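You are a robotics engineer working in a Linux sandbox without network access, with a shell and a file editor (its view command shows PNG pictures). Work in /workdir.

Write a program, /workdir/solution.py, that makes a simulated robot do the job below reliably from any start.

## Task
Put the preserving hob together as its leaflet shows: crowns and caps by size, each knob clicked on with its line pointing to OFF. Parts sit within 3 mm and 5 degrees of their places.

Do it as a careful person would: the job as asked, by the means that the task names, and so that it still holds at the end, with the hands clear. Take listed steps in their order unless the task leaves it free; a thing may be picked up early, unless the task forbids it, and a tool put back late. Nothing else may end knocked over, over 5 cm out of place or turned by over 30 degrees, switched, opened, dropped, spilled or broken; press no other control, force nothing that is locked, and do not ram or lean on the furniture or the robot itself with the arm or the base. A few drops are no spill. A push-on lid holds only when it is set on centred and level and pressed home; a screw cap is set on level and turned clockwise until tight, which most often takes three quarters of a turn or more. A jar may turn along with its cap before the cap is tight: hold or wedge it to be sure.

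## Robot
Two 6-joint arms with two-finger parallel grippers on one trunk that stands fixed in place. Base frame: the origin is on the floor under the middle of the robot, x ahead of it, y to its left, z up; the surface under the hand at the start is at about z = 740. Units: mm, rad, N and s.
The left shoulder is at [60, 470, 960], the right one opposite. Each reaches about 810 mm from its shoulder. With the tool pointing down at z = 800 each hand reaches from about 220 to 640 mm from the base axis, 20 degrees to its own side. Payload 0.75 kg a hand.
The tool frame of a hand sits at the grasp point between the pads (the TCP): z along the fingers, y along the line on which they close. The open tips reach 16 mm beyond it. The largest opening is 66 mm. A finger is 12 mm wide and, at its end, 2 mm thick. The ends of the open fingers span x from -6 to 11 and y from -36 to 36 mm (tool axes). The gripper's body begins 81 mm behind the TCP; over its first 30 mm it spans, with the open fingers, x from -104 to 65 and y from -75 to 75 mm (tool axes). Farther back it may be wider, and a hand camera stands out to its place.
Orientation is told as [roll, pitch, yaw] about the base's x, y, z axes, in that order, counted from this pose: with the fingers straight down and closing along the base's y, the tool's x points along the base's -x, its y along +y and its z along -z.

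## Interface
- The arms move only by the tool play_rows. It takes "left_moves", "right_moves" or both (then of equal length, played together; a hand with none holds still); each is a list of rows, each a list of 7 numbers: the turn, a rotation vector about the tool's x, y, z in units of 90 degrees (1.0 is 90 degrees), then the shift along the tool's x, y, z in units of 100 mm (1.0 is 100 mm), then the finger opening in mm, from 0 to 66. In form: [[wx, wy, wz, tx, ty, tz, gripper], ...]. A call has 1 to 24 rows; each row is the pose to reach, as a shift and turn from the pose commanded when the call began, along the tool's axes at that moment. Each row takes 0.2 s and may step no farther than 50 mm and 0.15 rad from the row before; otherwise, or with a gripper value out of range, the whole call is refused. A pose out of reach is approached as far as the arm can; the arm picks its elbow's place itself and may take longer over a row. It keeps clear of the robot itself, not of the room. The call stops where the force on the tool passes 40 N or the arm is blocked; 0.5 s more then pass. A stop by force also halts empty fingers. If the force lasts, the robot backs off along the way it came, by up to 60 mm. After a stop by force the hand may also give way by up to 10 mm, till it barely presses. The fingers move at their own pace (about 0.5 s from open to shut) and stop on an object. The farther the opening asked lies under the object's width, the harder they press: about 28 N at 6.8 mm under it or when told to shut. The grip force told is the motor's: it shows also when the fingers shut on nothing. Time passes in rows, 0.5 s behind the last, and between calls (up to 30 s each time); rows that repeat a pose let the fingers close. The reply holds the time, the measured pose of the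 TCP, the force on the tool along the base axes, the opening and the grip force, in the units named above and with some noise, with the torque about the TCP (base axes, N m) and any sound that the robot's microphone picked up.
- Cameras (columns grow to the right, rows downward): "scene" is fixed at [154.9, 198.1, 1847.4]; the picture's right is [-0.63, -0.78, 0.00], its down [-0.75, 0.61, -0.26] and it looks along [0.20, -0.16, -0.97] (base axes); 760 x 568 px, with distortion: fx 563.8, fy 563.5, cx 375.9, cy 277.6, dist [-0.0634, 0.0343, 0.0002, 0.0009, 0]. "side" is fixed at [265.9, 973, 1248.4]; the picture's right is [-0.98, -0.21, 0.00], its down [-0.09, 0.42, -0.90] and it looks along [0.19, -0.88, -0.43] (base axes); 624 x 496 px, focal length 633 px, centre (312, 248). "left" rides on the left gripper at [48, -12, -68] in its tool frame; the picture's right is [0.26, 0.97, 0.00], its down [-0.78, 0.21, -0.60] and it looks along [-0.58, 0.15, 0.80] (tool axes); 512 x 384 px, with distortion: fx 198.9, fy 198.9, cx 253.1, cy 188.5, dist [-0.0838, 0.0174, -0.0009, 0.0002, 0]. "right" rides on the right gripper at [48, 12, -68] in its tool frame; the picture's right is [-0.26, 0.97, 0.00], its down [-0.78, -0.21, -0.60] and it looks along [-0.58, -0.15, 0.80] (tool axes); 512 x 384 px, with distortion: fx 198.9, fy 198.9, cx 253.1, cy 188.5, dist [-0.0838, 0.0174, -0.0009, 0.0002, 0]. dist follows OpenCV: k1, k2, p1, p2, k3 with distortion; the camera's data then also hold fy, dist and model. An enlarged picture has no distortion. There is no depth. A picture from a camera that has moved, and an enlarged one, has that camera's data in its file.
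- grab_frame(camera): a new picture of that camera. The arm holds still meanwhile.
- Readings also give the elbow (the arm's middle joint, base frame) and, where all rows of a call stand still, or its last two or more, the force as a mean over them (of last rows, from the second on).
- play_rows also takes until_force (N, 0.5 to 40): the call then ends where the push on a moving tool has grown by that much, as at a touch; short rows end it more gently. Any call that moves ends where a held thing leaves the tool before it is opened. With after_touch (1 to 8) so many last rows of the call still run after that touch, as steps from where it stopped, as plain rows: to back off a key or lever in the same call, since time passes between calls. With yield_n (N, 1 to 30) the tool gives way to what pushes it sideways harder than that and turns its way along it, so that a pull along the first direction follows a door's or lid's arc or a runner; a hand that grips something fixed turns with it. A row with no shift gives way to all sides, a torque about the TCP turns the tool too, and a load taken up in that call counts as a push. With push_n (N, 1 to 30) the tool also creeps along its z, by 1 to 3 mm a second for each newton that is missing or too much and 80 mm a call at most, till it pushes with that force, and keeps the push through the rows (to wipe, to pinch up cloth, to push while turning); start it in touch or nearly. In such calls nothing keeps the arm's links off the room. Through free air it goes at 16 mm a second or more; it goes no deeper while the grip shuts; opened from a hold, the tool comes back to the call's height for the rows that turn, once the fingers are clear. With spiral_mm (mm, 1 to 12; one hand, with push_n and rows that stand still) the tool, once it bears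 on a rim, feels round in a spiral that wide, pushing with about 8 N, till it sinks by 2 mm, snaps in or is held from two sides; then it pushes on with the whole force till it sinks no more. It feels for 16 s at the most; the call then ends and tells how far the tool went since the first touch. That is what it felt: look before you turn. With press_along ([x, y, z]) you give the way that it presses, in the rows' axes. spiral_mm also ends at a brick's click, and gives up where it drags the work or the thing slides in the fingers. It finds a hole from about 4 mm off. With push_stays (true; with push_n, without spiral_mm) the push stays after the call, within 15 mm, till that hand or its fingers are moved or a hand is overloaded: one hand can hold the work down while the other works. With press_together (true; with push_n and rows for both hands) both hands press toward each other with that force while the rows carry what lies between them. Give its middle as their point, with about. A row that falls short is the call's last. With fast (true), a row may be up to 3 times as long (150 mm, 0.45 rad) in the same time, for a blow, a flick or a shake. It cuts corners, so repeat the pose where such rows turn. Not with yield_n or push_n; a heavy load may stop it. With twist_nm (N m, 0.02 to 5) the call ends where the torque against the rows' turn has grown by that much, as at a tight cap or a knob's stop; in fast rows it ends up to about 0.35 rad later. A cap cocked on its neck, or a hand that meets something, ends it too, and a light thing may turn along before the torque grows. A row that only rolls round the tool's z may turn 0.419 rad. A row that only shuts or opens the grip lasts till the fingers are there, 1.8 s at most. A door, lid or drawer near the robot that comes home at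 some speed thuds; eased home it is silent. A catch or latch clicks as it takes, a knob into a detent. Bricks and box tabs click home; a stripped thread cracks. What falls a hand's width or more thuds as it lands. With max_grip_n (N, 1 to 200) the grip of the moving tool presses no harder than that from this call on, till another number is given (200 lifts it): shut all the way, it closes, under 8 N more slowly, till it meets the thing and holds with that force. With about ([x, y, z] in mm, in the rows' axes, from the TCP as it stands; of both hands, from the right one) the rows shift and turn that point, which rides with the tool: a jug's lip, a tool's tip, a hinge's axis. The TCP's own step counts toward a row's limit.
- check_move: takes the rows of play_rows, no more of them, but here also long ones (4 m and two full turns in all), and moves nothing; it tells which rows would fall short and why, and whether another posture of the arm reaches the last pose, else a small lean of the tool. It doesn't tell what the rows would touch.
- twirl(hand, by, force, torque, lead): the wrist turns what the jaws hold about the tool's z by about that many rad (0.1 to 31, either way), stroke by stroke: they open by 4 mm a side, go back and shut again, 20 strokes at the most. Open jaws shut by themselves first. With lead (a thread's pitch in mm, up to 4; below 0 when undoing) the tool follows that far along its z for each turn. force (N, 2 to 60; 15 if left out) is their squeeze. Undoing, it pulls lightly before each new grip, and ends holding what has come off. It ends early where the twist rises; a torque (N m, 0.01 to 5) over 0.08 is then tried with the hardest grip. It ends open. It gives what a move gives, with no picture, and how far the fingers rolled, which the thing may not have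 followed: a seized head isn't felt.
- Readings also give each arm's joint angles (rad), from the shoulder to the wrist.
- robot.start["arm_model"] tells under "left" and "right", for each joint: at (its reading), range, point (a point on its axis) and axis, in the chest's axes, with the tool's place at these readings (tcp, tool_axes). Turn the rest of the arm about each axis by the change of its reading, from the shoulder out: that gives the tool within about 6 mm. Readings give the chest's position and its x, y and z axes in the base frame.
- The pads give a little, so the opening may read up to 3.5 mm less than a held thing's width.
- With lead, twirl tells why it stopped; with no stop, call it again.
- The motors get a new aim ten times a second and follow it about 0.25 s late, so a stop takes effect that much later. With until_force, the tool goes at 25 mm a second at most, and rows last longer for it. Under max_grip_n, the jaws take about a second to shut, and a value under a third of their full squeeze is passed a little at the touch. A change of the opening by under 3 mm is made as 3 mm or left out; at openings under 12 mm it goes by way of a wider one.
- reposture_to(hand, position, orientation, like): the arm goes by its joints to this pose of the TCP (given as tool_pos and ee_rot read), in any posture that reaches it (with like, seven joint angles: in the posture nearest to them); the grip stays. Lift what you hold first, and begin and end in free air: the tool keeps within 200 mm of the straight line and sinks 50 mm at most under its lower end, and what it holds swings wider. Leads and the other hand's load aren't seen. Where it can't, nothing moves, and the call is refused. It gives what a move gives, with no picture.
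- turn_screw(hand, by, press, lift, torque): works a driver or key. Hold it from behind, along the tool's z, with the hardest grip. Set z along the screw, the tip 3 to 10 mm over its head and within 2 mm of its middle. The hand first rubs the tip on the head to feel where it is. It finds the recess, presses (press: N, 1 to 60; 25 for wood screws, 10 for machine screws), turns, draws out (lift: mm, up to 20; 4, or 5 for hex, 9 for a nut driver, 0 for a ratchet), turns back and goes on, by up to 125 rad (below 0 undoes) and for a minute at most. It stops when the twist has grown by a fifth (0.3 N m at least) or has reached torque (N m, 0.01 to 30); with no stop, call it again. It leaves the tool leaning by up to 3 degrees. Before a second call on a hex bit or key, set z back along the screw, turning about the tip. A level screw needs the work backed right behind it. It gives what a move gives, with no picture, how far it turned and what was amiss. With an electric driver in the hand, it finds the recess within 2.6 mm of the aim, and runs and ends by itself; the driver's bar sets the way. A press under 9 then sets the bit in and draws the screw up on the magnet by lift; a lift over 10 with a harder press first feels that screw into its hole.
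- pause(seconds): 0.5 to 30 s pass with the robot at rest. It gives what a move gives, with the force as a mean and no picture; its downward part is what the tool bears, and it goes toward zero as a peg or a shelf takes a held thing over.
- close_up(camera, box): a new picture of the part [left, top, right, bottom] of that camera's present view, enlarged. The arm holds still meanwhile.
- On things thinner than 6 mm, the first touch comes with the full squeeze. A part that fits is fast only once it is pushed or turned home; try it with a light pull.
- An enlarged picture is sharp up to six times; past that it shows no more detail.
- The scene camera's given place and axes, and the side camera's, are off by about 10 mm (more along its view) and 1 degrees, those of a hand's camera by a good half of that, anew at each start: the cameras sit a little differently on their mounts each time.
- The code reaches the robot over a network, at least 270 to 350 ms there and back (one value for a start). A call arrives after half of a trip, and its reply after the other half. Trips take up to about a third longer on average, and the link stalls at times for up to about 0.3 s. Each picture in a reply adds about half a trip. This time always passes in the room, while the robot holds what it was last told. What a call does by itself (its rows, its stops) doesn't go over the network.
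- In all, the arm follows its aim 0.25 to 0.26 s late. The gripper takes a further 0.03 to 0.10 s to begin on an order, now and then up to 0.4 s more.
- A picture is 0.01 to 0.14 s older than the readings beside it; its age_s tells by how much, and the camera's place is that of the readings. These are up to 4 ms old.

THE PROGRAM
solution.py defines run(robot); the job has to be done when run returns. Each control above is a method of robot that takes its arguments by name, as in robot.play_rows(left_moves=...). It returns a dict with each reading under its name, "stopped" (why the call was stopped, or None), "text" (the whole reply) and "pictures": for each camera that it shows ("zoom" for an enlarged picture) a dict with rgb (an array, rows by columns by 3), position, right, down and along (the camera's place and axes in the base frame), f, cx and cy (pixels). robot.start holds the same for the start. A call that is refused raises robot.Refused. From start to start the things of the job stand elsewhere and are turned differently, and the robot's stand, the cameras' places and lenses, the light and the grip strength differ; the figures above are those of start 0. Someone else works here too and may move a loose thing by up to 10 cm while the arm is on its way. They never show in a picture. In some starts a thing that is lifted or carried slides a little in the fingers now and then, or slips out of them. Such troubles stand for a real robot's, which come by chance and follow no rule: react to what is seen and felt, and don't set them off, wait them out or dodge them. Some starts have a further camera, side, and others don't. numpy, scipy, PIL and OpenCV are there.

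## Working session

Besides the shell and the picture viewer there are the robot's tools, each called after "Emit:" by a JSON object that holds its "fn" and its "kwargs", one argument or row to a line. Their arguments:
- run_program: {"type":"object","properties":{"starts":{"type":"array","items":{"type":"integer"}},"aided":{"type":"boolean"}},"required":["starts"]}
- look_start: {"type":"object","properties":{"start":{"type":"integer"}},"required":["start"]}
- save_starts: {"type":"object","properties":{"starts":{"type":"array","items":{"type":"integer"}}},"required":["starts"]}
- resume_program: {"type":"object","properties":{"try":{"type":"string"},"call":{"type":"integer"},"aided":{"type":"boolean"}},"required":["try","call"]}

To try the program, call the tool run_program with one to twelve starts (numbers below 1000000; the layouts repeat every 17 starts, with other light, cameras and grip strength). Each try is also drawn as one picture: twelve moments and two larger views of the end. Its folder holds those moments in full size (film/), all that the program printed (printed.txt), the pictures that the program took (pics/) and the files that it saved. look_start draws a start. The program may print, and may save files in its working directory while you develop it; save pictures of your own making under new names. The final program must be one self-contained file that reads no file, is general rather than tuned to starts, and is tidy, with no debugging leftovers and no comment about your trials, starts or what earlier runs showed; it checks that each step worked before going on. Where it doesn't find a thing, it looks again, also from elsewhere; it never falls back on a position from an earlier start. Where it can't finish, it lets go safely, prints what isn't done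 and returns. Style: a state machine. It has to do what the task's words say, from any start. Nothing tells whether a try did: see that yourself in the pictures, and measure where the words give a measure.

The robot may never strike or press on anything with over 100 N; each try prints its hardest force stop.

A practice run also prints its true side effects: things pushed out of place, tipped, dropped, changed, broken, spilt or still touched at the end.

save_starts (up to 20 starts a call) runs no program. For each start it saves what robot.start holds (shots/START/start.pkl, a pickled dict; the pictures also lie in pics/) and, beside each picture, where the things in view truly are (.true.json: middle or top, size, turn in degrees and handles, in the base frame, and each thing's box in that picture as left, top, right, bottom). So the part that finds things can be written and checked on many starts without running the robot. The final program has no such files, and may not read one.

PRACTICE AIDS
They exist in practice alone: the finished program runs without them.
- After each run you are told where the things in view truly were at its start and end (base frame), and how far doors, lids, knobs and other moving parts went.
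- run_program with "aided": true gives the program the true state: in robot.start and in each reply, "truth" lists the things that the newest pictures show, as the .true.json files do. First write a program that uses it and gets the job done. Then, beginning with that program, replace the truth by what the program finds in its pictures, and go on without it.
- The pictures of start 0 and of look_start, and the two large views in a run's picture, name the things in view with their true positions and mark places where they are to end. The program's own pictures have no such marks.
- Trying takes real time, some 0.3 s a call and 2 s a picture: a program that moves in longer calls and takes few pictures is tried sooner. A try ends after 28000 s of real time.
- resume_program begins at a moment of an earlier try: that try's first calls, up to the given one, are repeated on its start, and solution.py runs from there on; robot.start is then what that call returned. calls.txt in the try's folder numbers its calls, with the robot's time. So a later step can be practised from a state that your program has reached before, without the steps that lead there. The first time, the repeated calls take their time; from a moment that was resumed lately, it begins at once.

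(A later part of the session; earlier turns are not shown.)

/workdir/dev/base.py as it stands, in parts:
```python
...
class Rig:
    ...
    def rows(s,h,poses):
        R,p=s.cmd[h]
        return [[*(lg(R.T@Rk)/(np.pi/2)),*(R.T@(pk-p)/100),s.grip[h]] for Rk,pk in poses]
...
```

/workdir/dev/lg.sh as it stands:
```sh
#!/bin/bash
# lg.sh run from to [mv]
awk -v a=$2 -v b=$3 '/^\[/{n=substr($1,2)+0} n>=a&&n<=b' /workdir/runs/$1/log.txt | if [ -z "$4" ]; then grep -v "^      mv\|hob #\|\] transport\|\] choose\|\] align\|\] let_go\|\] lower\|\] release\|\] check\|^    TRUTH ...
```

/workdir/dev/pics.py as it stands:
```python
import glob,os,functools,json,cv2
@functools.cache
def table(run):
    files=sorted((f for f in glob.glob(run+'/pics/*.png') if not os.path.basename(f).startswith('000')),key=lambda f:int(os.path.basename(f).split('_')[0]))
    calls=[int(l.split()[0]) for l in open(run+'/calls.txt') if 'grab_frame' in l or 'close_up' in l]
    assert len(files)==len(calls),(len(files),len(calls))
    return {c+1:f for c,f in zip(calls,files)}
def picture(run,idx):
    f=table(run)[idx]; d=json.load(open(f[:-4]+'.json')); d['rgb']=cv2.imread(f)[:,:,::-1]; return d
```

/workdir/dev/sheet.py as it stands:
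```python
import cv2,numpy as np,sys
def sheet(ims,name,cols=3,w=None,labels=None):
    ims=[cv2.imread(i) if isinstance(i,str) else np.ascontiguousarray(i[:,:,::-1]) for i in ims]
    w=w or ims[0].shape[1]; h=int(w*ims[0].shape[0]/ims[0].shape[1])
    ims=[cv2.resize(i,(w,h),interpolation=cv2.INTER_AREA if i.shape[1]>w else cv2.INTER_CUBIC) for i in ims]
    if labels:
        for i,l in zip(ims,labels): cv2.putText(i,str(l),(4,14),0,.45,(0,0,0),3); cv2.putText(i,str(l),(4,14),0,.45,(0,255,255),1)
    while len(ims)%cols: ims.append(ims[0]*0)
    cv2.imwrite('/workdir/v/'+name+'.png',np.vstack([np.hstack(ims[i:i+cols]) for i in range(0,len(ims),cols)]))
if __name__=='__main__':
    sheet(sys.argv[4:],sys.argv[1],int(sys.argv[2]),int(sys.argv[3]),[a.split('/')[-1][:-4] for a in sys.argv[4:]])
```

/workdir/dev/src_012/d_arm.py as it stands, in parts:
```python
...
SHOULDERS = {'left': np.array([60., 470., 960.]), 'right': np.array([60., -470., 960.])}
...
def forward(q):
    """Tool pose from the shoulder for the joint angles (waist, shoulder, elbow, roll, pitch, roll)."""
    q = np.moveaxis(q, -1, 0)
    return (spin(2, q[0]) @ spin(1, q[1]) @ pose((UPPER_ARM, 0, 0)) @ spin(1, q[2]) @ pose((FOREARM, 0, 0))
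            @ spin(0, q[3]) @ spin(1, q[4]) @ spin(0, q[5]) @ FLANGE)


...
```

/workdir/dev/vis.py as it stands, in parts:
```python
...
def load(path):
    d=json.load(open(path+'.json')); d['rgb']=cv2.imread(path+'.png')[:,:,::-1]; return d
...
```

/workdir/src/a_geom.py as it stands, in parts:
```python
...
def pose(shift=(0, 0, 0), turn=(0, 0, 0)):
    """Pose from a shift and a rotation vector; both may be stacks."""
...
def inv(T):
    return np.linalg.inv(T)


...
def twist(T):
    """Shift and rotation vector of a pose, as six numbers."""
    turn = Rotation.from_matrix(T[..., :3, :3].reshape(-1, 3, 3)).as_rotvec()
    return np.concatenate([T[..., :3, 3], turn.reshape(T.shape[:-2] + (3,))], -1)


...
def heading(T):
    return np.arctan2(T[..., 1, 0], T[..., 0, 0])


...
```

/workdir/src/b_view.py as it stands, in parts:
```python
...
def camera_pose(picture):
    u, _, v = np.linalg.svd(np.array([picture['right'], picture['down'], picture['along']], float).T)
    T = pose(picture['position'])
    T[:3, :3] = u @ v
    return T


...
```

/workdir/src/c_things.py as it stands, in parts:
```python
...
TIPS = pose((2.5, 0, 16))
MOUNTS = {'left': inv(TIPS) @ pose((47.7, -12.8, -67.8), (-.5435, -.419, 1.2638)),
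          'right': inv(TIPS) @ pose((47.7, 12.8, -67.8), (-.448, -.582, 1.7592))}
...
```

View /workdir/v/a.png

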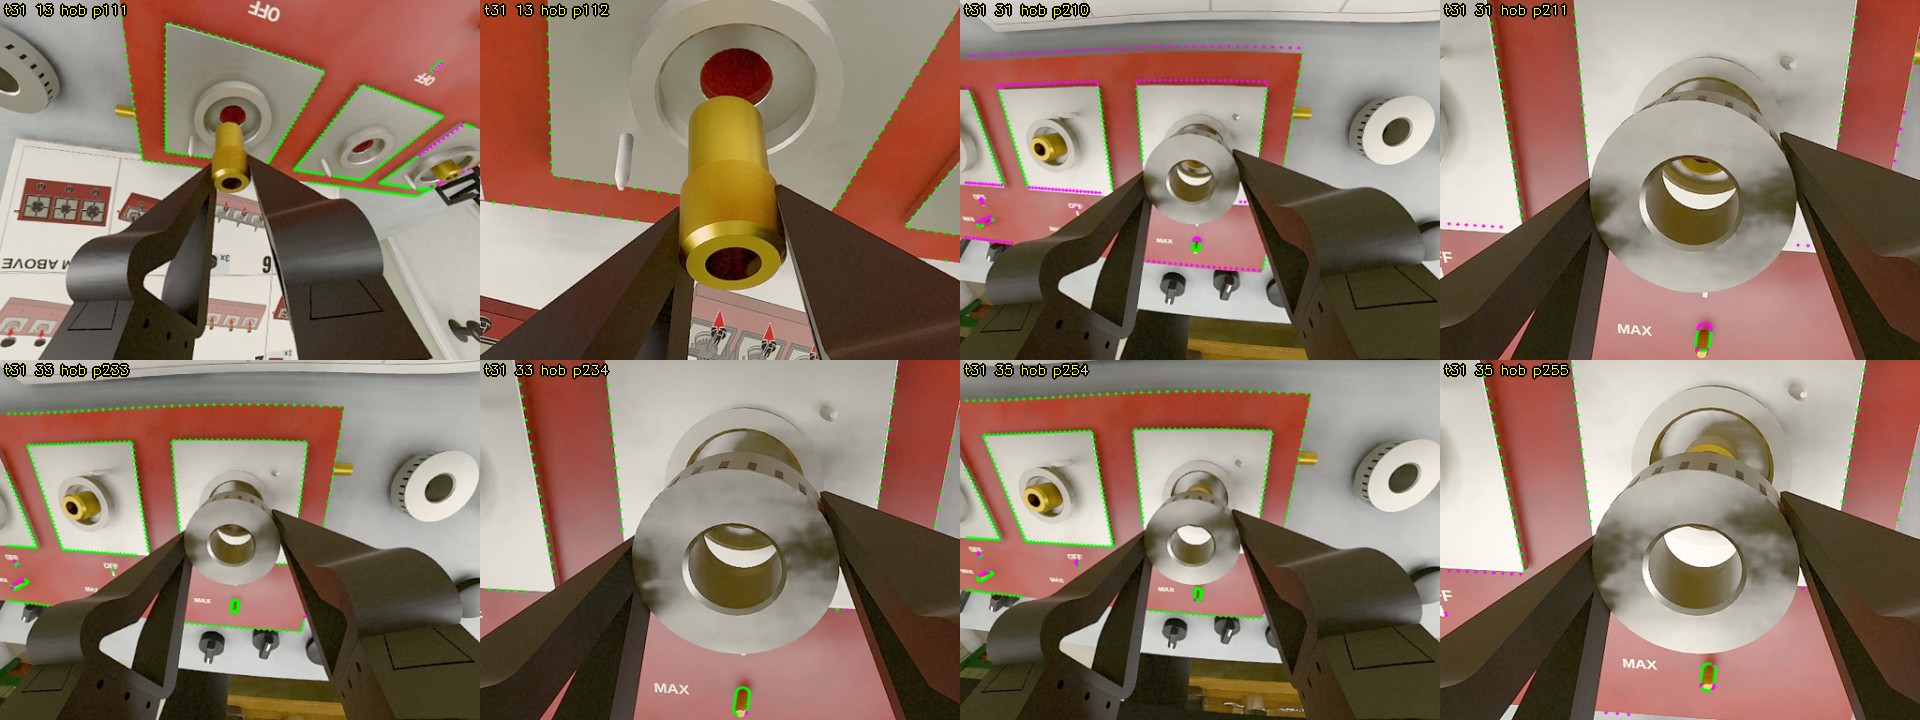

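```bash
cd /workdir/dev; ./lg.sh 015_start31 195 240 mv | cut -c1-170 | head -52; python3 - <<'E'
import pickle,numpy as np,glob
np.set_printoptions(suppress=True,precision=2,linewidth=200)
D=pickle.load(open('/workdir/runs/015_start31/dbg.pkl','rb'))
for m in D['moves']:
    if m['n'] in(196,198,206,208,211,213,215,217): print(m['n'],m['state'][0],'q-want',((m['q']-m['want'])*1000).round(),'cmd-want',((m['cmd']-m['want'])*1000).round(),m['q'],m['joints'])
E
```

```text
[195 282s 191r] grasp 
 mv 196 d [-1.9 1.5 -12.9] miss [-0.8 1.4 1.3 -0.1 -0.2 -0.1] F [2.1 -0.2 3.4] w 65.7 
 mv 197 d [0.8 -1.4 -1.3] miss [-1.4 -1.6 -1.3 -0.1 0.4 -0. ] F [-9.9 -3.4 2.4] w 65.7 
 mv 198 d [1.4 1.6 1.3] miss [0.1 -1.1 -0.5 -0. 0.2 0.1] F [-11.7 -4.4 2.2] w 65.7 
 mv 199 d [-0.1 1.1 -17.1] miss [-0.3 1.6 -0.6 0. -0. 0.1] F [-1.5 -1.5 3. ] w 65.7 
 mv 200 d [0.3 -1.6 0.6] miss [-0.6 1.1 -0.9 -0.1 -0.1 0.2] F [12.6 5.3 -5.7] w 65.7 
 mv 202 d [0.7 0.1 20.5] miss [-1.3 -0.5 -3.4 -0.1 0.6 0.2] F [0.4 0.9 -6. ] w 48.5 
 held #29 pic205 medium crown share 0.95 n 163 x [-2.6 0.3 -3.7 -0.4 -0.4 -0.2] w 48.5 lean 0.4
[204 294s 196r] transport 
 mv 205 d [0. 0. 71.2] miss [-0.7 -0.7 -0.2 -0.1 -0.2 -0.2] F [0. 0. -6.4] w 48.5 
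 mv 207 d [119.5 155.8 0.2] miss [-0. 1. 3.2 0.1 0.1 -0.1] F [-7.8 -6. 0. ] w 48.5 
 mv 208 d [0. -1. -13.2] miss [0.4 0.9 -0.2 0. -0.2 0.3] F [3.5 2.4 1.8] w 48.5 
[208 306s 199r] align 
 held #30 pic211 medium crown share 0.94 n 161 x [-0.1 -0. -0. -0. 0.2 0.1] w 48.5 lean 0.3
 hob #31 pic211 hob share 0.47 n 211 x [-2.9 -1.2 0.5 -0.1 -0.4 -0.3] [-1.5 0.3 -0.8 -0.1 0.1 0.1]
 OFF [7.9 -1.3 30.9 -0.2 0.7 -0.2] TRUTH off [-5. -1. 30.] tilt 1 yaw 96.0
[210 306s 201r] lower 
 mv 211 d [-3.1 -0.3 -8. ] miss [-0. 0.5 2.5 0. -0.3 -0. ] F [2.2 0.8 2.8] w 48.5 h 28.4 off [-8. -1. 25.] tilt 0 yaw 97.0
 mv 212 d [0. -0.5 -8. ] miss [-2. 0. -0.5 0. 0. 0.3] F [3.3 2.4 1.7] w 48.5 h 20.0 off [-10. -1. 17.] tilt 0 yaw 97.0
 mv 213 d [2. -0. 0.5] miss [-1.8 0.2 -0.5 0. 0.2 -0.2] F [-14.8 -11.1 0.6] w 48.5 h 20.1 off [-9. -1. 17.] tilt 0 yaw 96.0
 mv 214 d [1.8 -0.2 0.5] miss [-0.9 1.5 -0.3 0.2 0.1 0.1] F [-6.5 -5.1 0.8] w 48.5 h 20.2 off [-8. -0. 17.] tilt 0 yaw 97.0
 mv 215 d [0.9 -1.5 -8.2] miss [2.4 3. 7.8 0.5 -0.9 0.2] F [3.9 3.3 7.5] w 47.9 h 19.8 off [-6. 1. 16.] tilt 2 yaw 94.0
 mv 216 d [-2.4 -3. 3.2] miss [3.2 -1.6 0.8 0.2 -0. -0.5] F [11.1 9.2 -4.2] w 47.9 h 23.8 off [-5. -3. 20.] tilt 2 yaw 93.0
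 mv 217 d [-3.2 1.6 -3.3] miss [-0.6 -0.6 -1. 0.1 0.1 -0.1] F [18.6 11.1 -2.6] w 47.9 h 19.5 off [-9. -2. 16.] tilt 1 yaw 94.0
 mv 218 d [0.6 0.6 -7.5] miss [1.2 1.7 7.2 0.2 -0.8 0.1] F [-10.6 -7.8 6.1] w 47.9 h 19.1 off [-7. -0. 14.] tilt 4 yaw 93.0
 mv 219 d [-1.2 -1.7 3.8] miss [-1.4 -0.5 -3.1 -0.3 0.4 0. ] F [-13.3 -9.7 -0.1] w 47.9 h 20.0 off [-10. -2. 16.] tilt 3 yaw 93.0
 mv 220 d [1.2 0.1 0.6] miss [-0.1 -0.1 0.7 -0.1 -0.2 0.1] F [17.6 12.6 -4.2] w 47.9 h 21.1 off [-9. -2. 17.] tilt 4 yaw 93.0
 mv 221 d [0.1 0.1 -9.2] miss [1.5 0.1 6.9 0.3 -0.8 0.2] F [-1.3 -1. 5.2] w 47.9 h 18.8 off [-7. -2. 14.] tilt 4 yaw 93.0
 mv 222 d [-1.3 0.3 4.1] miss [0.2 -0.6 -0.2 0. 0.1 0.2] F [-15.4 -9.7 0.2] w 47.9 h 22.8 off [-8. -2. 18.] tilt 4 yaw 93.0
 mv 223 d [0.3 0.6 -2.3] miss [0.5 -0.2 1.8 0.2 -0.1 0.3] F [-11.3 -7.3 0.5] w 47.9 h 22.3 off [-7. -2. 18.] tilt 4 yaw 93.0
 mv 224 d [-0.5 0.2 -1.8] miss [1.4 -1.9 -0.8 -0.2 -0. -0.5] F [-15. -11. -0.5] w 47.9 h 19.7 off [-7. -3. 15.] tilt 4 yaw 92.0
 mv 225 d [-1.4 1.9 0.8] miss [-0.1 0.3 0.2 0.2 -0. -0.1] F [15.4 10.5 -4.5] w 47.9 h 20.7 off [-8. -1. 16.] tilt 4 yaw 93.0
 mv 226 d [0.1 -0.3 -8.7] miss [2. 2.3 6.9 0.3 -1. 0.3] F [-1.1 -0.8 5.5] w 47.9 h 18.8 off [-6. 1. 13.] tilt 5 yaw 93.0
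 mv 227 d [-2.5 -2.3 4.1] miss [-0.3 0.2 -0.3 -0. -0.2 0.2] F [4.9 4. -5.2] w 47.9 h 22.7 off [-9. -1. 18.] tilt 5 yaw 93.0
 mv 228 d [0. 0.2 -2.2] miss [-0. -0.3 2.4 -0. -0.2 0.1] F [-3.3 -1.5 1.7] w 47.9 h 22.9 off [-9. -2. 18.] tilt 5 yaw 93.0
 mv 229 d [0. 0.3 -2.4] miss [-0.2 -0.8 1.1 -0. -0.1 0.1] F [-7.7 -5.1 2.5] w 47.9 h 21.6 off [-9. -2. 17.] tilt 4 yaw 93.0
 mv 230 d [0.2 0.8 -9.6] miss [3.9 1.8 6.9 0.5 -0.8 -0.1] F [-1.5 -1.3 5.8] w 47.9 h 18.8 off [-5. 1. 13.] tilt 5 yaw 93.0
[230 342s 215r] back_off 
 mv 231 d [-3.7 -2.2 12.1] miss [0.7 -0.4 -2. -0.2 0.3 -0.3] F [2.7 2.9 -6. ] w 47.9 
[231 344s 216r] align 
 held #32 pic234 medium crown share 0.98 n 165 x [-0.7 0.1 -0.6 -0.5 4.2 -0.1] w 47.9 lean 3.8
 hob #33 pic234 hob share 0.95 n 413 x [-4. -1.8 -0.5 -0.1 -0.1 -0. ] [-2.9 0.4 -0.5 -0.1 0.1 0. ]
 OFF [6.7 0.1 27.7 0.5 3.8 -0.2] TRUTH off [-8. -2. 25.] tilt 4 yaw 92.0
[233 344s 217r] lower 
 mv 234 d [-3.1 1. -3.5] miss [-0. 0.5 -0.3 -0. 0.1 -0.1] F [-18.1 -12.1 -0.7] w 47.9 h 25.7 off [-11. -1. 23.] tilt 0 yaw 93.0
 mv 235 d [0. -0.5 -5.2] miss [-0.2 0.4 -0.8 0.1 0. -0.1] F [-14.9 -10.5 1.9] w 47.9 h 19.7 off [-11. -1. 17.] tilt 0 yaw 93.0
 mv 236 d [0.2 -0.4 -7.7] miss [2.4 1.4 7.4 0.4 -0.7 0. ] F [5.6 4.7 8.1] w 47.9 h 19.4 off [-9. -0. 16.] tilt 1 yaw 93.0
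 mv 237 d [-2.4 -1.4 3.6] miss [2.1 1.3 -3.4 0.4 -0.7 0. ] F [10.6 7.3 1.5] w 47.9 h 19.6 off [-9. -0. 16.] tilt 1 yaw 93.0
 mv 238 d [-2.1 -1.3 0.9] miss [-0.7 -1.4 -0.9 -0.2 0.2 0. ] F [-12.2 -8. 0. ] w 47.9 h 19.6 off [-12. -2. 17.] tilt 0 yaw 93.0
 mv 239 d [0.7 1.4 0.9] miss [-0.7 -0.9 -0.4 -0.1 0.3 0. ] F [-11.3 -7.6 -0.9] w 47.9 h 20.1 off [-12. -2. 17.] tilt 0 yaw 93.0
 mv 240 d [0.7 0.9 0.4] miss [-0.5 -0.6 -0.2 0.1 0.2 -0.2] F [-13.8 -9.8 -1.4] w 47.9 h 20.3 off [-12. -2. 17.] tilt 0 yaw 92.0
 mv 241 d [0.5 0.6 -8.3] miss [1. -0. 7.6 0.2 -0.2 -0.2] F [-12.9 -8.4 5.4] w 47.9 h 19.6 off [-10. -1. 17.] tilt 1 yaw 92.0
196 grasp q-want [ 4. -4.  4. -2. -1.  7.] cmd-want [ 7. -9. -2. -1.  2.  7.] [ 0.45 -0.56  1.08  0.    1.34 -0.05] [0.449, 0.81, 0.0, 1.276, 0.002, 1.342, -0.049]
198 grasp q-want [-2.  3. -2. -0.  3. -4.] cmd-want [ -3.  -8. -16.  -0.   2.  -4.] [ 0.44 -0.56  1.07  0.    1.34 -0.06] [0.443, 0.815, 0.0, 1.271, 0.003, 1.346, -0.056]
208 transport q-want [ 1.  1. -1. -0. -3. -3.] cmd-want [  5. -18.   5.  -2. -10.  -3.] [ 0.61 -0.44  0.63 -0.06  1.12 -2.73] [0.613, 0.932, 0.0, 0.831, -0.061, 1.115, -2.726]
211 lower q-want [ 2. -6.  4. -4. -2.  4.] cmd-want [  4. -19.   6.  -1.  -8.  -1.] [ 0.62 -0.44  0.64 -0.06  1.11 -2.72] [0.616, 0.935, 0.0, 0.84, -0.063, 1.112, -2.726]
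213 lower q-want [ 2. -3.  7.  1. -0.  4.] cmd-want [  3. -14. -13.   2.  -1.   7.] [ 0.62 -0.43  0.65 -0.06  1.1  -2.72] [0.616, 0.944, 0.0, 0.85, -0.058, 1.101, -2.723]
215 lower q-want [ 2. -9. -5. -1. -5. -1.] cmd-want [  2. -13.  -5.  -2.  -3.   6.] [ 0.62 -0.42  0.65 -0.06  1.08 -2.73] [0.616, 0.948, 0.0, 0.846, -0.063, 1.077, -2.726]
217 lower q-want [-1. -2.  7.  3. -4.  1.] cmd-want [  4. -45.   1.  -3.  -5.   5.] [ 0.61 -0.43  0.65 -0.06  1.1  -2.73] [0.613, 0.946, 0.0, 0.846, -0.058, 1.1, -2.726]
```

```bash
cd /workdir/dev; cat > t29.py <<'E'
from lib import *
from pics import picture,table
for run in sys.argv[1:]:
    run='/workdir/runs/'+run; D=pickle.load(open(run+'/dbg.pkl','rb')); rows=[]
    for idx,f in table(run).items():
        side='left' if 'left' in f else 'right' if 'right' in f else None
        if side is None: continue
        ms=[m for m in D['moves'] if m['side']==side and m['n']==idx-2]
        if not ms: continue
        p=json.load(open(f[:-4]+'.json')); tool=camera_pose(p)@inv(TIPS@MOUNTS[side]); R=pose(SHOULDERS[side])@forward(ms[-1]['q'])
        rows.append((side,idx,ms[-1]['q'][5],R[:3,3]-tool[:3,3],twist(inv(tool)@R)*[1,1,1,57,57,57],heading(R)))
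    for side in SHOULDERS:
        R=[r for r in rows if r[0]==side]; print(run[-7:],side,'base',np.mean([r[3] for r in R],0),np.std([r[3] for r in R],0),'tool',np.mean([r[4] for r in R],0),np.std([r[4] for r in R],0))
    if len(sys.argv)==2:
        for r in [r for r in rows if r[0]=='right'][:22]: print(r[1],round(r[2],2),round(r[5],2),r[3],r[4])
E
python3 t29.py 015_start31; python3 t29.py 015_start20 015_start27
```

```text
start31 left base [0.39 0.04 0.2 ] [0.21 0.23 0.32] tool [-0.15  0.07 -0.15 -0.01 -0.03 -0.05] [0.34 0.35 0.32 0.04 0.05 0.04]
start31 right base [-4.2  -0.21  6.63] [4.34 3.75 2.29] tool [ 5.66  2.29 -7.8  -0.01  0.   -0.05] [0.69 1.   0.46 0.05 0.07 0.04]
32 -0.21 -2.28 [-6.23 -2.93  7.28] [ 5.01  2.79 -8.22 -0.06 -0.03 -0.11]
34 -1.2 -1.59 [-2.35 -4.51  7.83] [ 4.57  2.23 -7.83  0.07  0.05 -0.06]
36 -1.78 -0.89 [ 1.81 -4.41  7.89] [ 4.55  1.36 -7.9   0.05  0.03 -0.07]
38 -0.01 -2.46 [-8.5  -3.01  3.78] [ 5.44  2.99 -7.55  0.02 -0.   -0.03]
40 1.06 3.12 [-7.79  3.3   6.16] [ 6.06  3.13 -7.93 -0.14 -0.08 -0.06]
42 1.69 2.43 [-4.11  5.71  7.66] [ 6.93  2.25 -7.42 -0.08 -0.01 -0.05]
97 0.17 -2.39 [-7.04 -2.71  6.45] [ 4.99  3.05 -8.02  0.   -0.06 -0.1 ]
100 0.17 -2.4 [-7.   -2.73  6.35] [ 5.11  2.96 -7.87  0.08 -0.08 -0.01]
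106 0.16 -2.4 [-7.05 -2.96  6.18] [ 5.44  2.85 -7.67  0.01  0.02 -0.09]
111 0.1 -2.66 [-7.98 -1.    5.87] [ 5.58  3.02 -7.68  0.04 -0.06 -0.09]
122 0.1 -2.67 [-7.84 -0.71  6.22] [ 5.32  3.25 -7.86 -0.07 -0.02 -0.07]
192 -0.06 -2.64 [-4.23  1.24  9.33] [ 5.64  3.29 -7.99 -0.   -0.03 -0.05]
195 -0.06 -2.64 [-3.93  0.95  9.24] [ 5.45  2.89 -7.98 -0.03 -0.04 -0.09]
204 -0.06 -2.64 [-4.18  1.34  9.17] [ 5.55  3.35 -7.83 -0.06  0.   -0.01]
210 -2.73 0.21 [4.01 0.25 9.37] [ 6.28  0.17 -8.02  0.03  0.06 -0.1 ]
233 -2.72 0.21 [3.63 0.16 8.71] [ 5.59  0.24 -7.6  -0.04  0.05 -0.04]
254 -2.75 0.21 [4.48 0.01 8.42] [ 5.79  0.52 -7.56  0.    0.07 -0.02]
275 -2.76 0.22 [4.7  0.2  8.57] [ 6.04  0.37 -7.68  0.    0.06 -0.05]
303 -1.21 -0.84 [ 1.49 -2.98  8.87] [ 4.61  0.78 -8.24  0.07  0.07 -0.02]
323 1.06 -2.92 [-8.78  0.92  5.3 ] [ 5.79  2.98 -7.98 -0.01 -0.04 -0.01]
326 1.08 -2.92 [-8.8   0.98  5.75] [ 5.67  2.95 -8.4  -0.11 -0.07 -0.03]
332 1.09 -2.91 [-8.87  0.96  5.34] [ 5.88  3.02 -8.03 -0.01 -0.03 -0.09]
start20 left base [-0.42 -0.53  0.18] [0.19 0.22 0.27] tool [-0.02 -0.63 -0.16  0.06 -0.03 -0.03] [0.36 0.19 0.24 0.04 0.04 0.04]
start20 right base [ 1.01 -0.61  0.07] [0.15 0.25 0.3 ] tool [-0.04 -0.78  0.02 -0.    0.03  0.01] [0.83 0.35 0.38 0.04 0.05 0.05]
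start27 left base [-0.19  0.26  0.03] [0.2  0.26 0.28] tool [ 0.27 -0.12 -0.09  0.04  0.01 -0.  ] [0.26 0.26 0.26 0.04 0.05 0.03]
start27 right base [-1.03  0.16  0.03] [0.24 0.23 0.27] tool [ 0.68  0.46 -0.17 -0.01  0.03  0.02] [0.45 0.51 0.31 0.05 0.06 0.04]
```

```bash
cd /workdir; ls; wc -l src/*; cat src/a_geom.py src/b_view.py
```

```text
dev
pics
runs
shots
solution.py
src
start0
v
  131 src/a_geom.py
  170 src/b_view.py
  164 src/c_things.py
   90 src/d_arm.py
  269 src/e_scene.py
  200 src/f_move.py
  291 src/g_plan.py
  115 src/h_look.py
  410 src/j_job.py
 1840 total
from dataclasses import dataclass

import cv2
import numpy as np
from scipy.spatial import ConvexHull
from scipy.spatial.transform import Rotation


# ---------------------------------------------------------------- poses (4 x 4, mm and rad)

def pose(shift=(0, 0, 0), turn=(0, 0, 0)):
    """Pose from a shift and a rotation vector; both may be stacks."""
    shift, turn = np.broadcast_arrays(np.asarray(shift, float), np.asarray(turn, float))
    out = np.tile(np.eye(4), shift.shape[:-1] + (1, 1))
    out[..., :3, :3] = Rotation.from_rotvec(turn.reshape(-1, 3).copy()).as_matrix().reshape(shift.shape + (3,))
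    out[..., :3, 3] = shift
    return out


def spin(axis, angle):
    """Turn about x, y or z (axis 0, 1, 2); the angle may be a stack."""
    angle = np.asarray(angle, float)
    out = np.tile(np.eye(4), angle.shape + (1, 1))
    i, j = (axis + 1) % 3, (axis + 2) % 3
    out[..., i, i] = out[..., j, j] = np.cos(angle)
    out[..., j, i] = np.sin(angle)
    out[..., i, j] = -np.sin(angle)
    return out


def turns(symmetry):
    """So many equal turns about z; a fair number of them for 0."""
    count = symmetry or 24
    return spin(2, np.arange(count) * 2 * np.pi / count)


def inv(T):
    return np.linalg.inv(T)


def carry(T, points):
    """Points of a frame, told in the frame's parent."""
    return np.asarray(points, float) @ np.swapaxes(T[..., :3, :3], -1, -2) + T[..., None, :3, 3]


def twist(T):
    """Shift and rotation vector of a pose, as six numbers."""
    turn = Rotation.from_matrix(T[..., :3, :3].reshape(-1, 3, 3)).as_rotvec()
    return np.concatenate([T[..., :3, 3], turn.reshape(T.shape[:-2] + (3,))], -1)


def wrap(angle, period=2 * np.pi):
    return (angle + period / 2) % period - period / 2


def heading(T):
    return np.arctan2(T[..., 1, 0], T[..., 0, 0])


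def lean(T):
    return np.arccos(np.clip(T[..., 2, 2], -1, 1))


def apart(a, b):
    """The level distance between two poses."""
    return np.linalg.norm(a[..., :2, 3] - b[..., :2, 3], axis=-1)


def unit(v):
    return v / (np.linalg.norm(v, axis=-1, keepdims=True) + 1e-12)


UP = np.array([0., 0., 1.])


# ---------------------------------------------------------------- shapes made of convex pieces

class Piece:
    """A convex solid of one colour, with points spread along its edges."""

    def __init__(self, corners, colour, spacing=2., decal=False, creases=False):
        self.corners = np.asarray(corners, float)
        self.colour, self.decal, self.creases = colour, decal, creases
        hull = ConvexHull(self.corners)
        faces = hull.equations
        self.planes = np.unique(faces.round(5), axis=0)
        self.middle = self.corners.mean(0)
        self.radius = np.linalg.norm(self.corners - self.middle, axis=1).max()
        rows = []
        for i, k in np.ndindex(hull.neighbors.shape):
            j = hull.neighbors[i, k]
            if j > i and faces[i, :3] @ faces[j, :3] < .9999:
                a, b = self.corners[np.delete(hull.simplices[i], k)]
                length = np.linalg.norm(b - a)
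                count = max(1, round(length / spacing)) if length > .3 else 0
                rows += [[a + (b - a) * (n + .5) / count, (b - a) / length, faces[i, :3], faces[j, :3]]
                         for n in range(count)]
        self.edges = np.array(rows)

    def meets(self, eye, points, margin=0., reach=np.inf):
        """Which rays from the eye through the points enter the piece within reach times their length."""
        rays = points - eye
        hit = np.linalg.norm(np.cross(unit(rays), self.middle - eye), axis=1) < self.radius + 2 * max(margin, 0)
        if hit.any():
            rate = rays[hit] @ self.planes[:, :3].T
            at = (margin - self.planes @ np.append(eye, 1)) / np.where(abs(rate) < 1e-9, 1e-9, rate)
            enter, leave = np.where(rate < 0, at, 0).max(1), np.where(rate >= 0, at, np.inf).min(1)
            hit[hit] = (enter < leave) & (enter < np.broadcast_to(reach, hit.shape)[hit])
        return hit


def lathe(profile, x=0., y=0., sides=48):
    """Corners of a turned body from its (radius, height) profile."""
    a = np.arange(sides) * 2 * np.pi / sides
    return np.vstack([np.c_[x + r * np.cos(a), y + r * np.sin(a), np.full(sides, z)] for r, z in profile])


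def block(xs, ys, zs):
    return np.array([(x, y, z) for x in xs for y in ys for z in zs], float)


def hides(eye, points, dark, things):
    """Which of the points have one of the (shape, pose) things before them, or are dark with a black one behind."""
    hidden = np.zeros(len(points), bool)
    for shape, T in things:
        back = inv(T)
        own_eye, own_points = carry(back, [eye])[0], carry(back, points)
        for piece in shape:
            if not piece.decal:
                hidden |= piece.meets(own_eye, own_points, 1., np.where(dark & (piece.colour == 'black'), np.inf, 1.))
    return hidden


# ---------------------------------------------------------------- pictures and edge fitting

def camera_pose(picture):
    u, _, v = np.linalg.svd(np.array([picture['right'], picture['down'], picture['along']], float).T)
    T = pose(picture['position'])
    T[:3, :3] = u @ v
    return T


def likeness(rgb, colour):
    """A value that rises by about 1 from the usual background to the named colour."""
    r, g, b = rgb[..., 0], rgb[..., 1], rgb[..., 2]
    if colour == 'black':
        return -.7 * np.log(rgb.max(-1) + 25)
    if colour == 'white':
        return .7 * np.log(rgb.min(-1) + 40)
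    if colour == 'brass':
        return 3 * (g - b) / (r + g + b + 30)
    if colour == 'grey':                                 # brightness and hue: a step of either sign counts
        return 2 * np.log(g + 25) + 3j * np.log((r + 40) / (b + 40))
    redness = 2 * (r - g) / (r + g + 30)
    return redness if colour == 'red' else -redness


class View:
    """A picture with the pose that its camera is believed to have."""

    def __init__(self, picture, T, blockers=()):
        self.rgb = np.asarray(picture['rgb'], np.float32)
        self.size = np.array(self.rgb.shape[1::-1])
        self.focal = np.array([picture['f'], picture.get('fy', picture['f'])])
        self.centre = np.array([picture['cx'], picture['cy']]) - .5
        self.matrix = np.array([[self.focal[0], 0, self.centre[0]], [0, self.focal[1], self.centre[1]], [0, 0, 1]])
        self.dist = np.array(picture.get('dist', np.zeros(5)), float)
        self.picture, self.T, self.blockers = picture, T, list(blockers)

    def local(self, points):
        return (points - self.T[:3, 3]) @ self.T[:3, :3]

    def project(self, points):
        q = self.local(points)
        depth = np.maximum(q[..., 2], 1e-3)
        x, y = q[..., 0] / depth, q[..., 1] / depth
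        if self.dist.any():
            k1, k2, p1, p2, k3 = self.dist
            r = np.minimum(x * x + y * y, 6)
            gain = 1 + r * (k1 + r * (k2 + r * k3))
            x, y = (x * gain + 2 * p1 * x * y + p2 * (r + 2 * x * x),
                    y * gain + 2 * p2 * x * y + p1 * (r + 2 * y * y))
        return np.stack([x, y], -1) * self.focal + self.centre

    def shows(self, points, border=5):
        px = self.project(points)
        return ((px > border) & (px < self.size - 1 - border)).all(-1) & (self.local(points)[..., 2] > 15)

    def on_plane(self, px, z):
        """Where the rays through these pixels meet the level plane at height z."""
        flat = cv2.undistortPoints(np.array(px, float).reshape(-1, 1, 2), self.matrix, self.dist).reshape(-1, 2)
        rays = np.c_[flat, np.ones(len(flat))] @ self.T[:3, :3].T
        return self.T[:3, 3] + rays * ((z - self.T[2, 3]) / rays[:, 2:])

    def sample(self, px):
        px = np.asarray(px, np.float32)
        return cv2.remap(self.rgb, px[..., 0], px[..., 1], cv2.INTER_LINEAR, borderMode=cv2.BORDER_REPLICATE)

    def scale(self, points):
        """Pixels per millimetre at the points."""
        return self.focal[0] / np.maximum(self.local(points)[..., 2], 15)


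def outline(view, shape, T, blockers=()):
    """Visible edge points of a shape: places in its frame, outward normals in the picture, colours."""
    eye = carry(inv(T), [view.T[:3, 3]])[0]
    found, colours = [], []
    for piece in shape:
        point, _, n1, n2 = piece.edges.transpose(1, 0, 2)
        front1, front2 = ((eye - point) * n1).sum(1) > 0, ((eye - point) * n2).sum(1) > 0
        edges = piece.edges[(front1 != front2) | (piece.creases & front1 & front2 & ((n1 * n2).sum(1) < .3))]
        edges = edges[view.shows(carry(T, edges[:, 0]))] if piece.colour else edges[:0]
        for other in shape:
            if other is not piece and not other.decal and len(edges):
                reach = np.inf if other.colour == piece.colour and not piece.decal else .999
                edges = edges[~other.meets(eye, edges[:, 0], -.02, reach)]
        found.append(edges)
        colours += [piece.colour] * len(edges)
    edges, colours = np.vstack(found), np.array(colours, str)
    clear = ~hides(view.T[:3, 3], carry(T, edges[:, 0]), colours == 'black', view.blockers + list(blockers))
    point, along, n1, n2 = edges[clear].transpose(1, 0, 2)
    px = view.project(carry(T, point))
    tangent = unit(view.project(carry(T, point + .1 * along)) - px)
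    normal = np.c_[-tangent[:, 1], tangent[:, 0]]
    outward = view.project(carry(T, point + .1 * unit(n1 + n2))) - px
    return point, normal * np.where((normal * outward).sum(1) < 0, -1, 1)[:, None], colours[clear]


def edge_strength(view, px, normal, colours, reach):
    """How much of an edge of each point's colour lies at the offsets -reach .. reach px along its normal."""
    steps = np.arange(-reach - 2, reach + 3.)
    side = np.c_[-normal[:, 1], normal[:, 0]]
    rgb = sum(view.sample((px + k * side)[:, None] + steps[:, None] * normal[:, None]) for k in (-1.5, 0, 1.5)) / 3
    strength = np.zeros((len(px), 2 * reach + 1))
    for colour in np.unique(colours):
        f = likeness(rgb[colours == colour], colour)
        drop = (f[:, :-4] + f[:, 1:-3] - f[:, 3:-1] - f[:, 4:]) / 2
        strength[colours == colour] = abs(drop) if colour == 'grey' else drop
    return strength, rgb[:, 2:-2]


def match_edges(view, shape, T, span, blockers=()):
    """For each visible edge point the best edge in the picture within span mm, and whether there is one."""
    point, normal, colours = outline(view, shape, T, blockers)
    if not len(point):
        return point, normal, np.zeros((0, 2)), np.zeros(0, bool)
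    px = view.project(carry(T, point))
    limit = np.clip(span * view.scale(carry(T, point)), 2.5, 80)
    reach = int(limit.max()) + 4
    strength, rgb = edge_strength(view, px, normal, colours, reach)
    offsets = np.arange(-reach, reach + 1)
    peak = (strength >= np.roll(strength, 1, 1)) & (strength >= np.roll(strength, -1, 1))
    near = offsets / limit[:, None]
    merit = np.where(peak & (abs(near) <= 1), np.tanh(2 * strength) * np.exp(-.7 * near ** 2), -1)
    best = np.clip(merit.argmax(1), 3, 2 * reach - 3)
    rows = np.arange(len(best))
    found = (merit[rows, best] > 0) & (strength[rows, best] > .12)
    window = rgb[rows[:, None], best[:, None] + np.arange(-3, 4)]
    change = window[:, -1] - window[:, 0]
    part = ((window - window[:, :1]) * change[:, None]).sum(2) / ((change ** 2).sum(1, keepdims=True) + 1e-6)
    shift = offsets[best] + np.clip(3.5 - part.clip(0, 1).sum(1), -1.5, 1.5)
    return point, normal, px + normal * shift[:, None], found


class Fit:
    """The pose of a shape that best explains the edges in some views.

    The spread gives the standard deviation of the first guess along and about the axes of the
    pivot frame. `info` is the information of the pictures alone in that frame, and `share` the
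    part of the expected edge points that were found in their place."""

    def __init__(self, views, shape, guess, spread, spans, pivot=None, blockers=(), begin=None):
        pivot = guess if pivot is None else pivot
        place = lambda x: pivot @ pose(x[..., :3], x[..., 3:]) @ inv(pivot) @ guess
        prior = np.diag(1 / np.maximum(spread, 1e-6) ** 2)
        x = np.zeros(6) if begin is None else twist(inv(pivot) @ begin @ inv(guess) @ pivot)
        nudge = np.vstack([np.zeros(6), np.eye(6) * 1e-5])
        for span in spans:
            matches = [(view, *match_edges(view, shape, place(x), span, blockers)) for view in views]
            soft = np.concatenate([np.maximum(span / 4 * view.scale(carry(place(x), point)), .6)
                                   for view, point, *_ in matches])
            found = np.concatenate([m[4] for m in matches])
            for _ in range(4):
                poses = place(x + nudge)
                miss = np.hstack([((view.project(carry(poses, point)) - px) * normal).sum(-1)
                                  for view, point, normal, px, _ in matches])
                slope = (miss[1:] - miss[0]) / 1e-5
                weight = found / (1 + (miss[0] / soft) ** 2) ** 2 / (2 * soft) ** 2
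                self.info = slope * weight @ slope.T
                x = x - np.linalg.solve(self.info + prior, slope * weight @ miss[0] + prior @ x)
        self.T, self.x, self.matches = place(x), x, matches
        self.good = found & (abs(miss[0]) < 2 * soft)
        self.count = int(self.good.sum())
        self.share = self.count / max(len(found), 20)
        self.points = np.vstack([m[1] for m in matches])[self.good]

    def merit(self):
        return self.count * self.share ** 2

    def evidence(self):
        return self.count - .5 * (len(self.good) - self.count)
```

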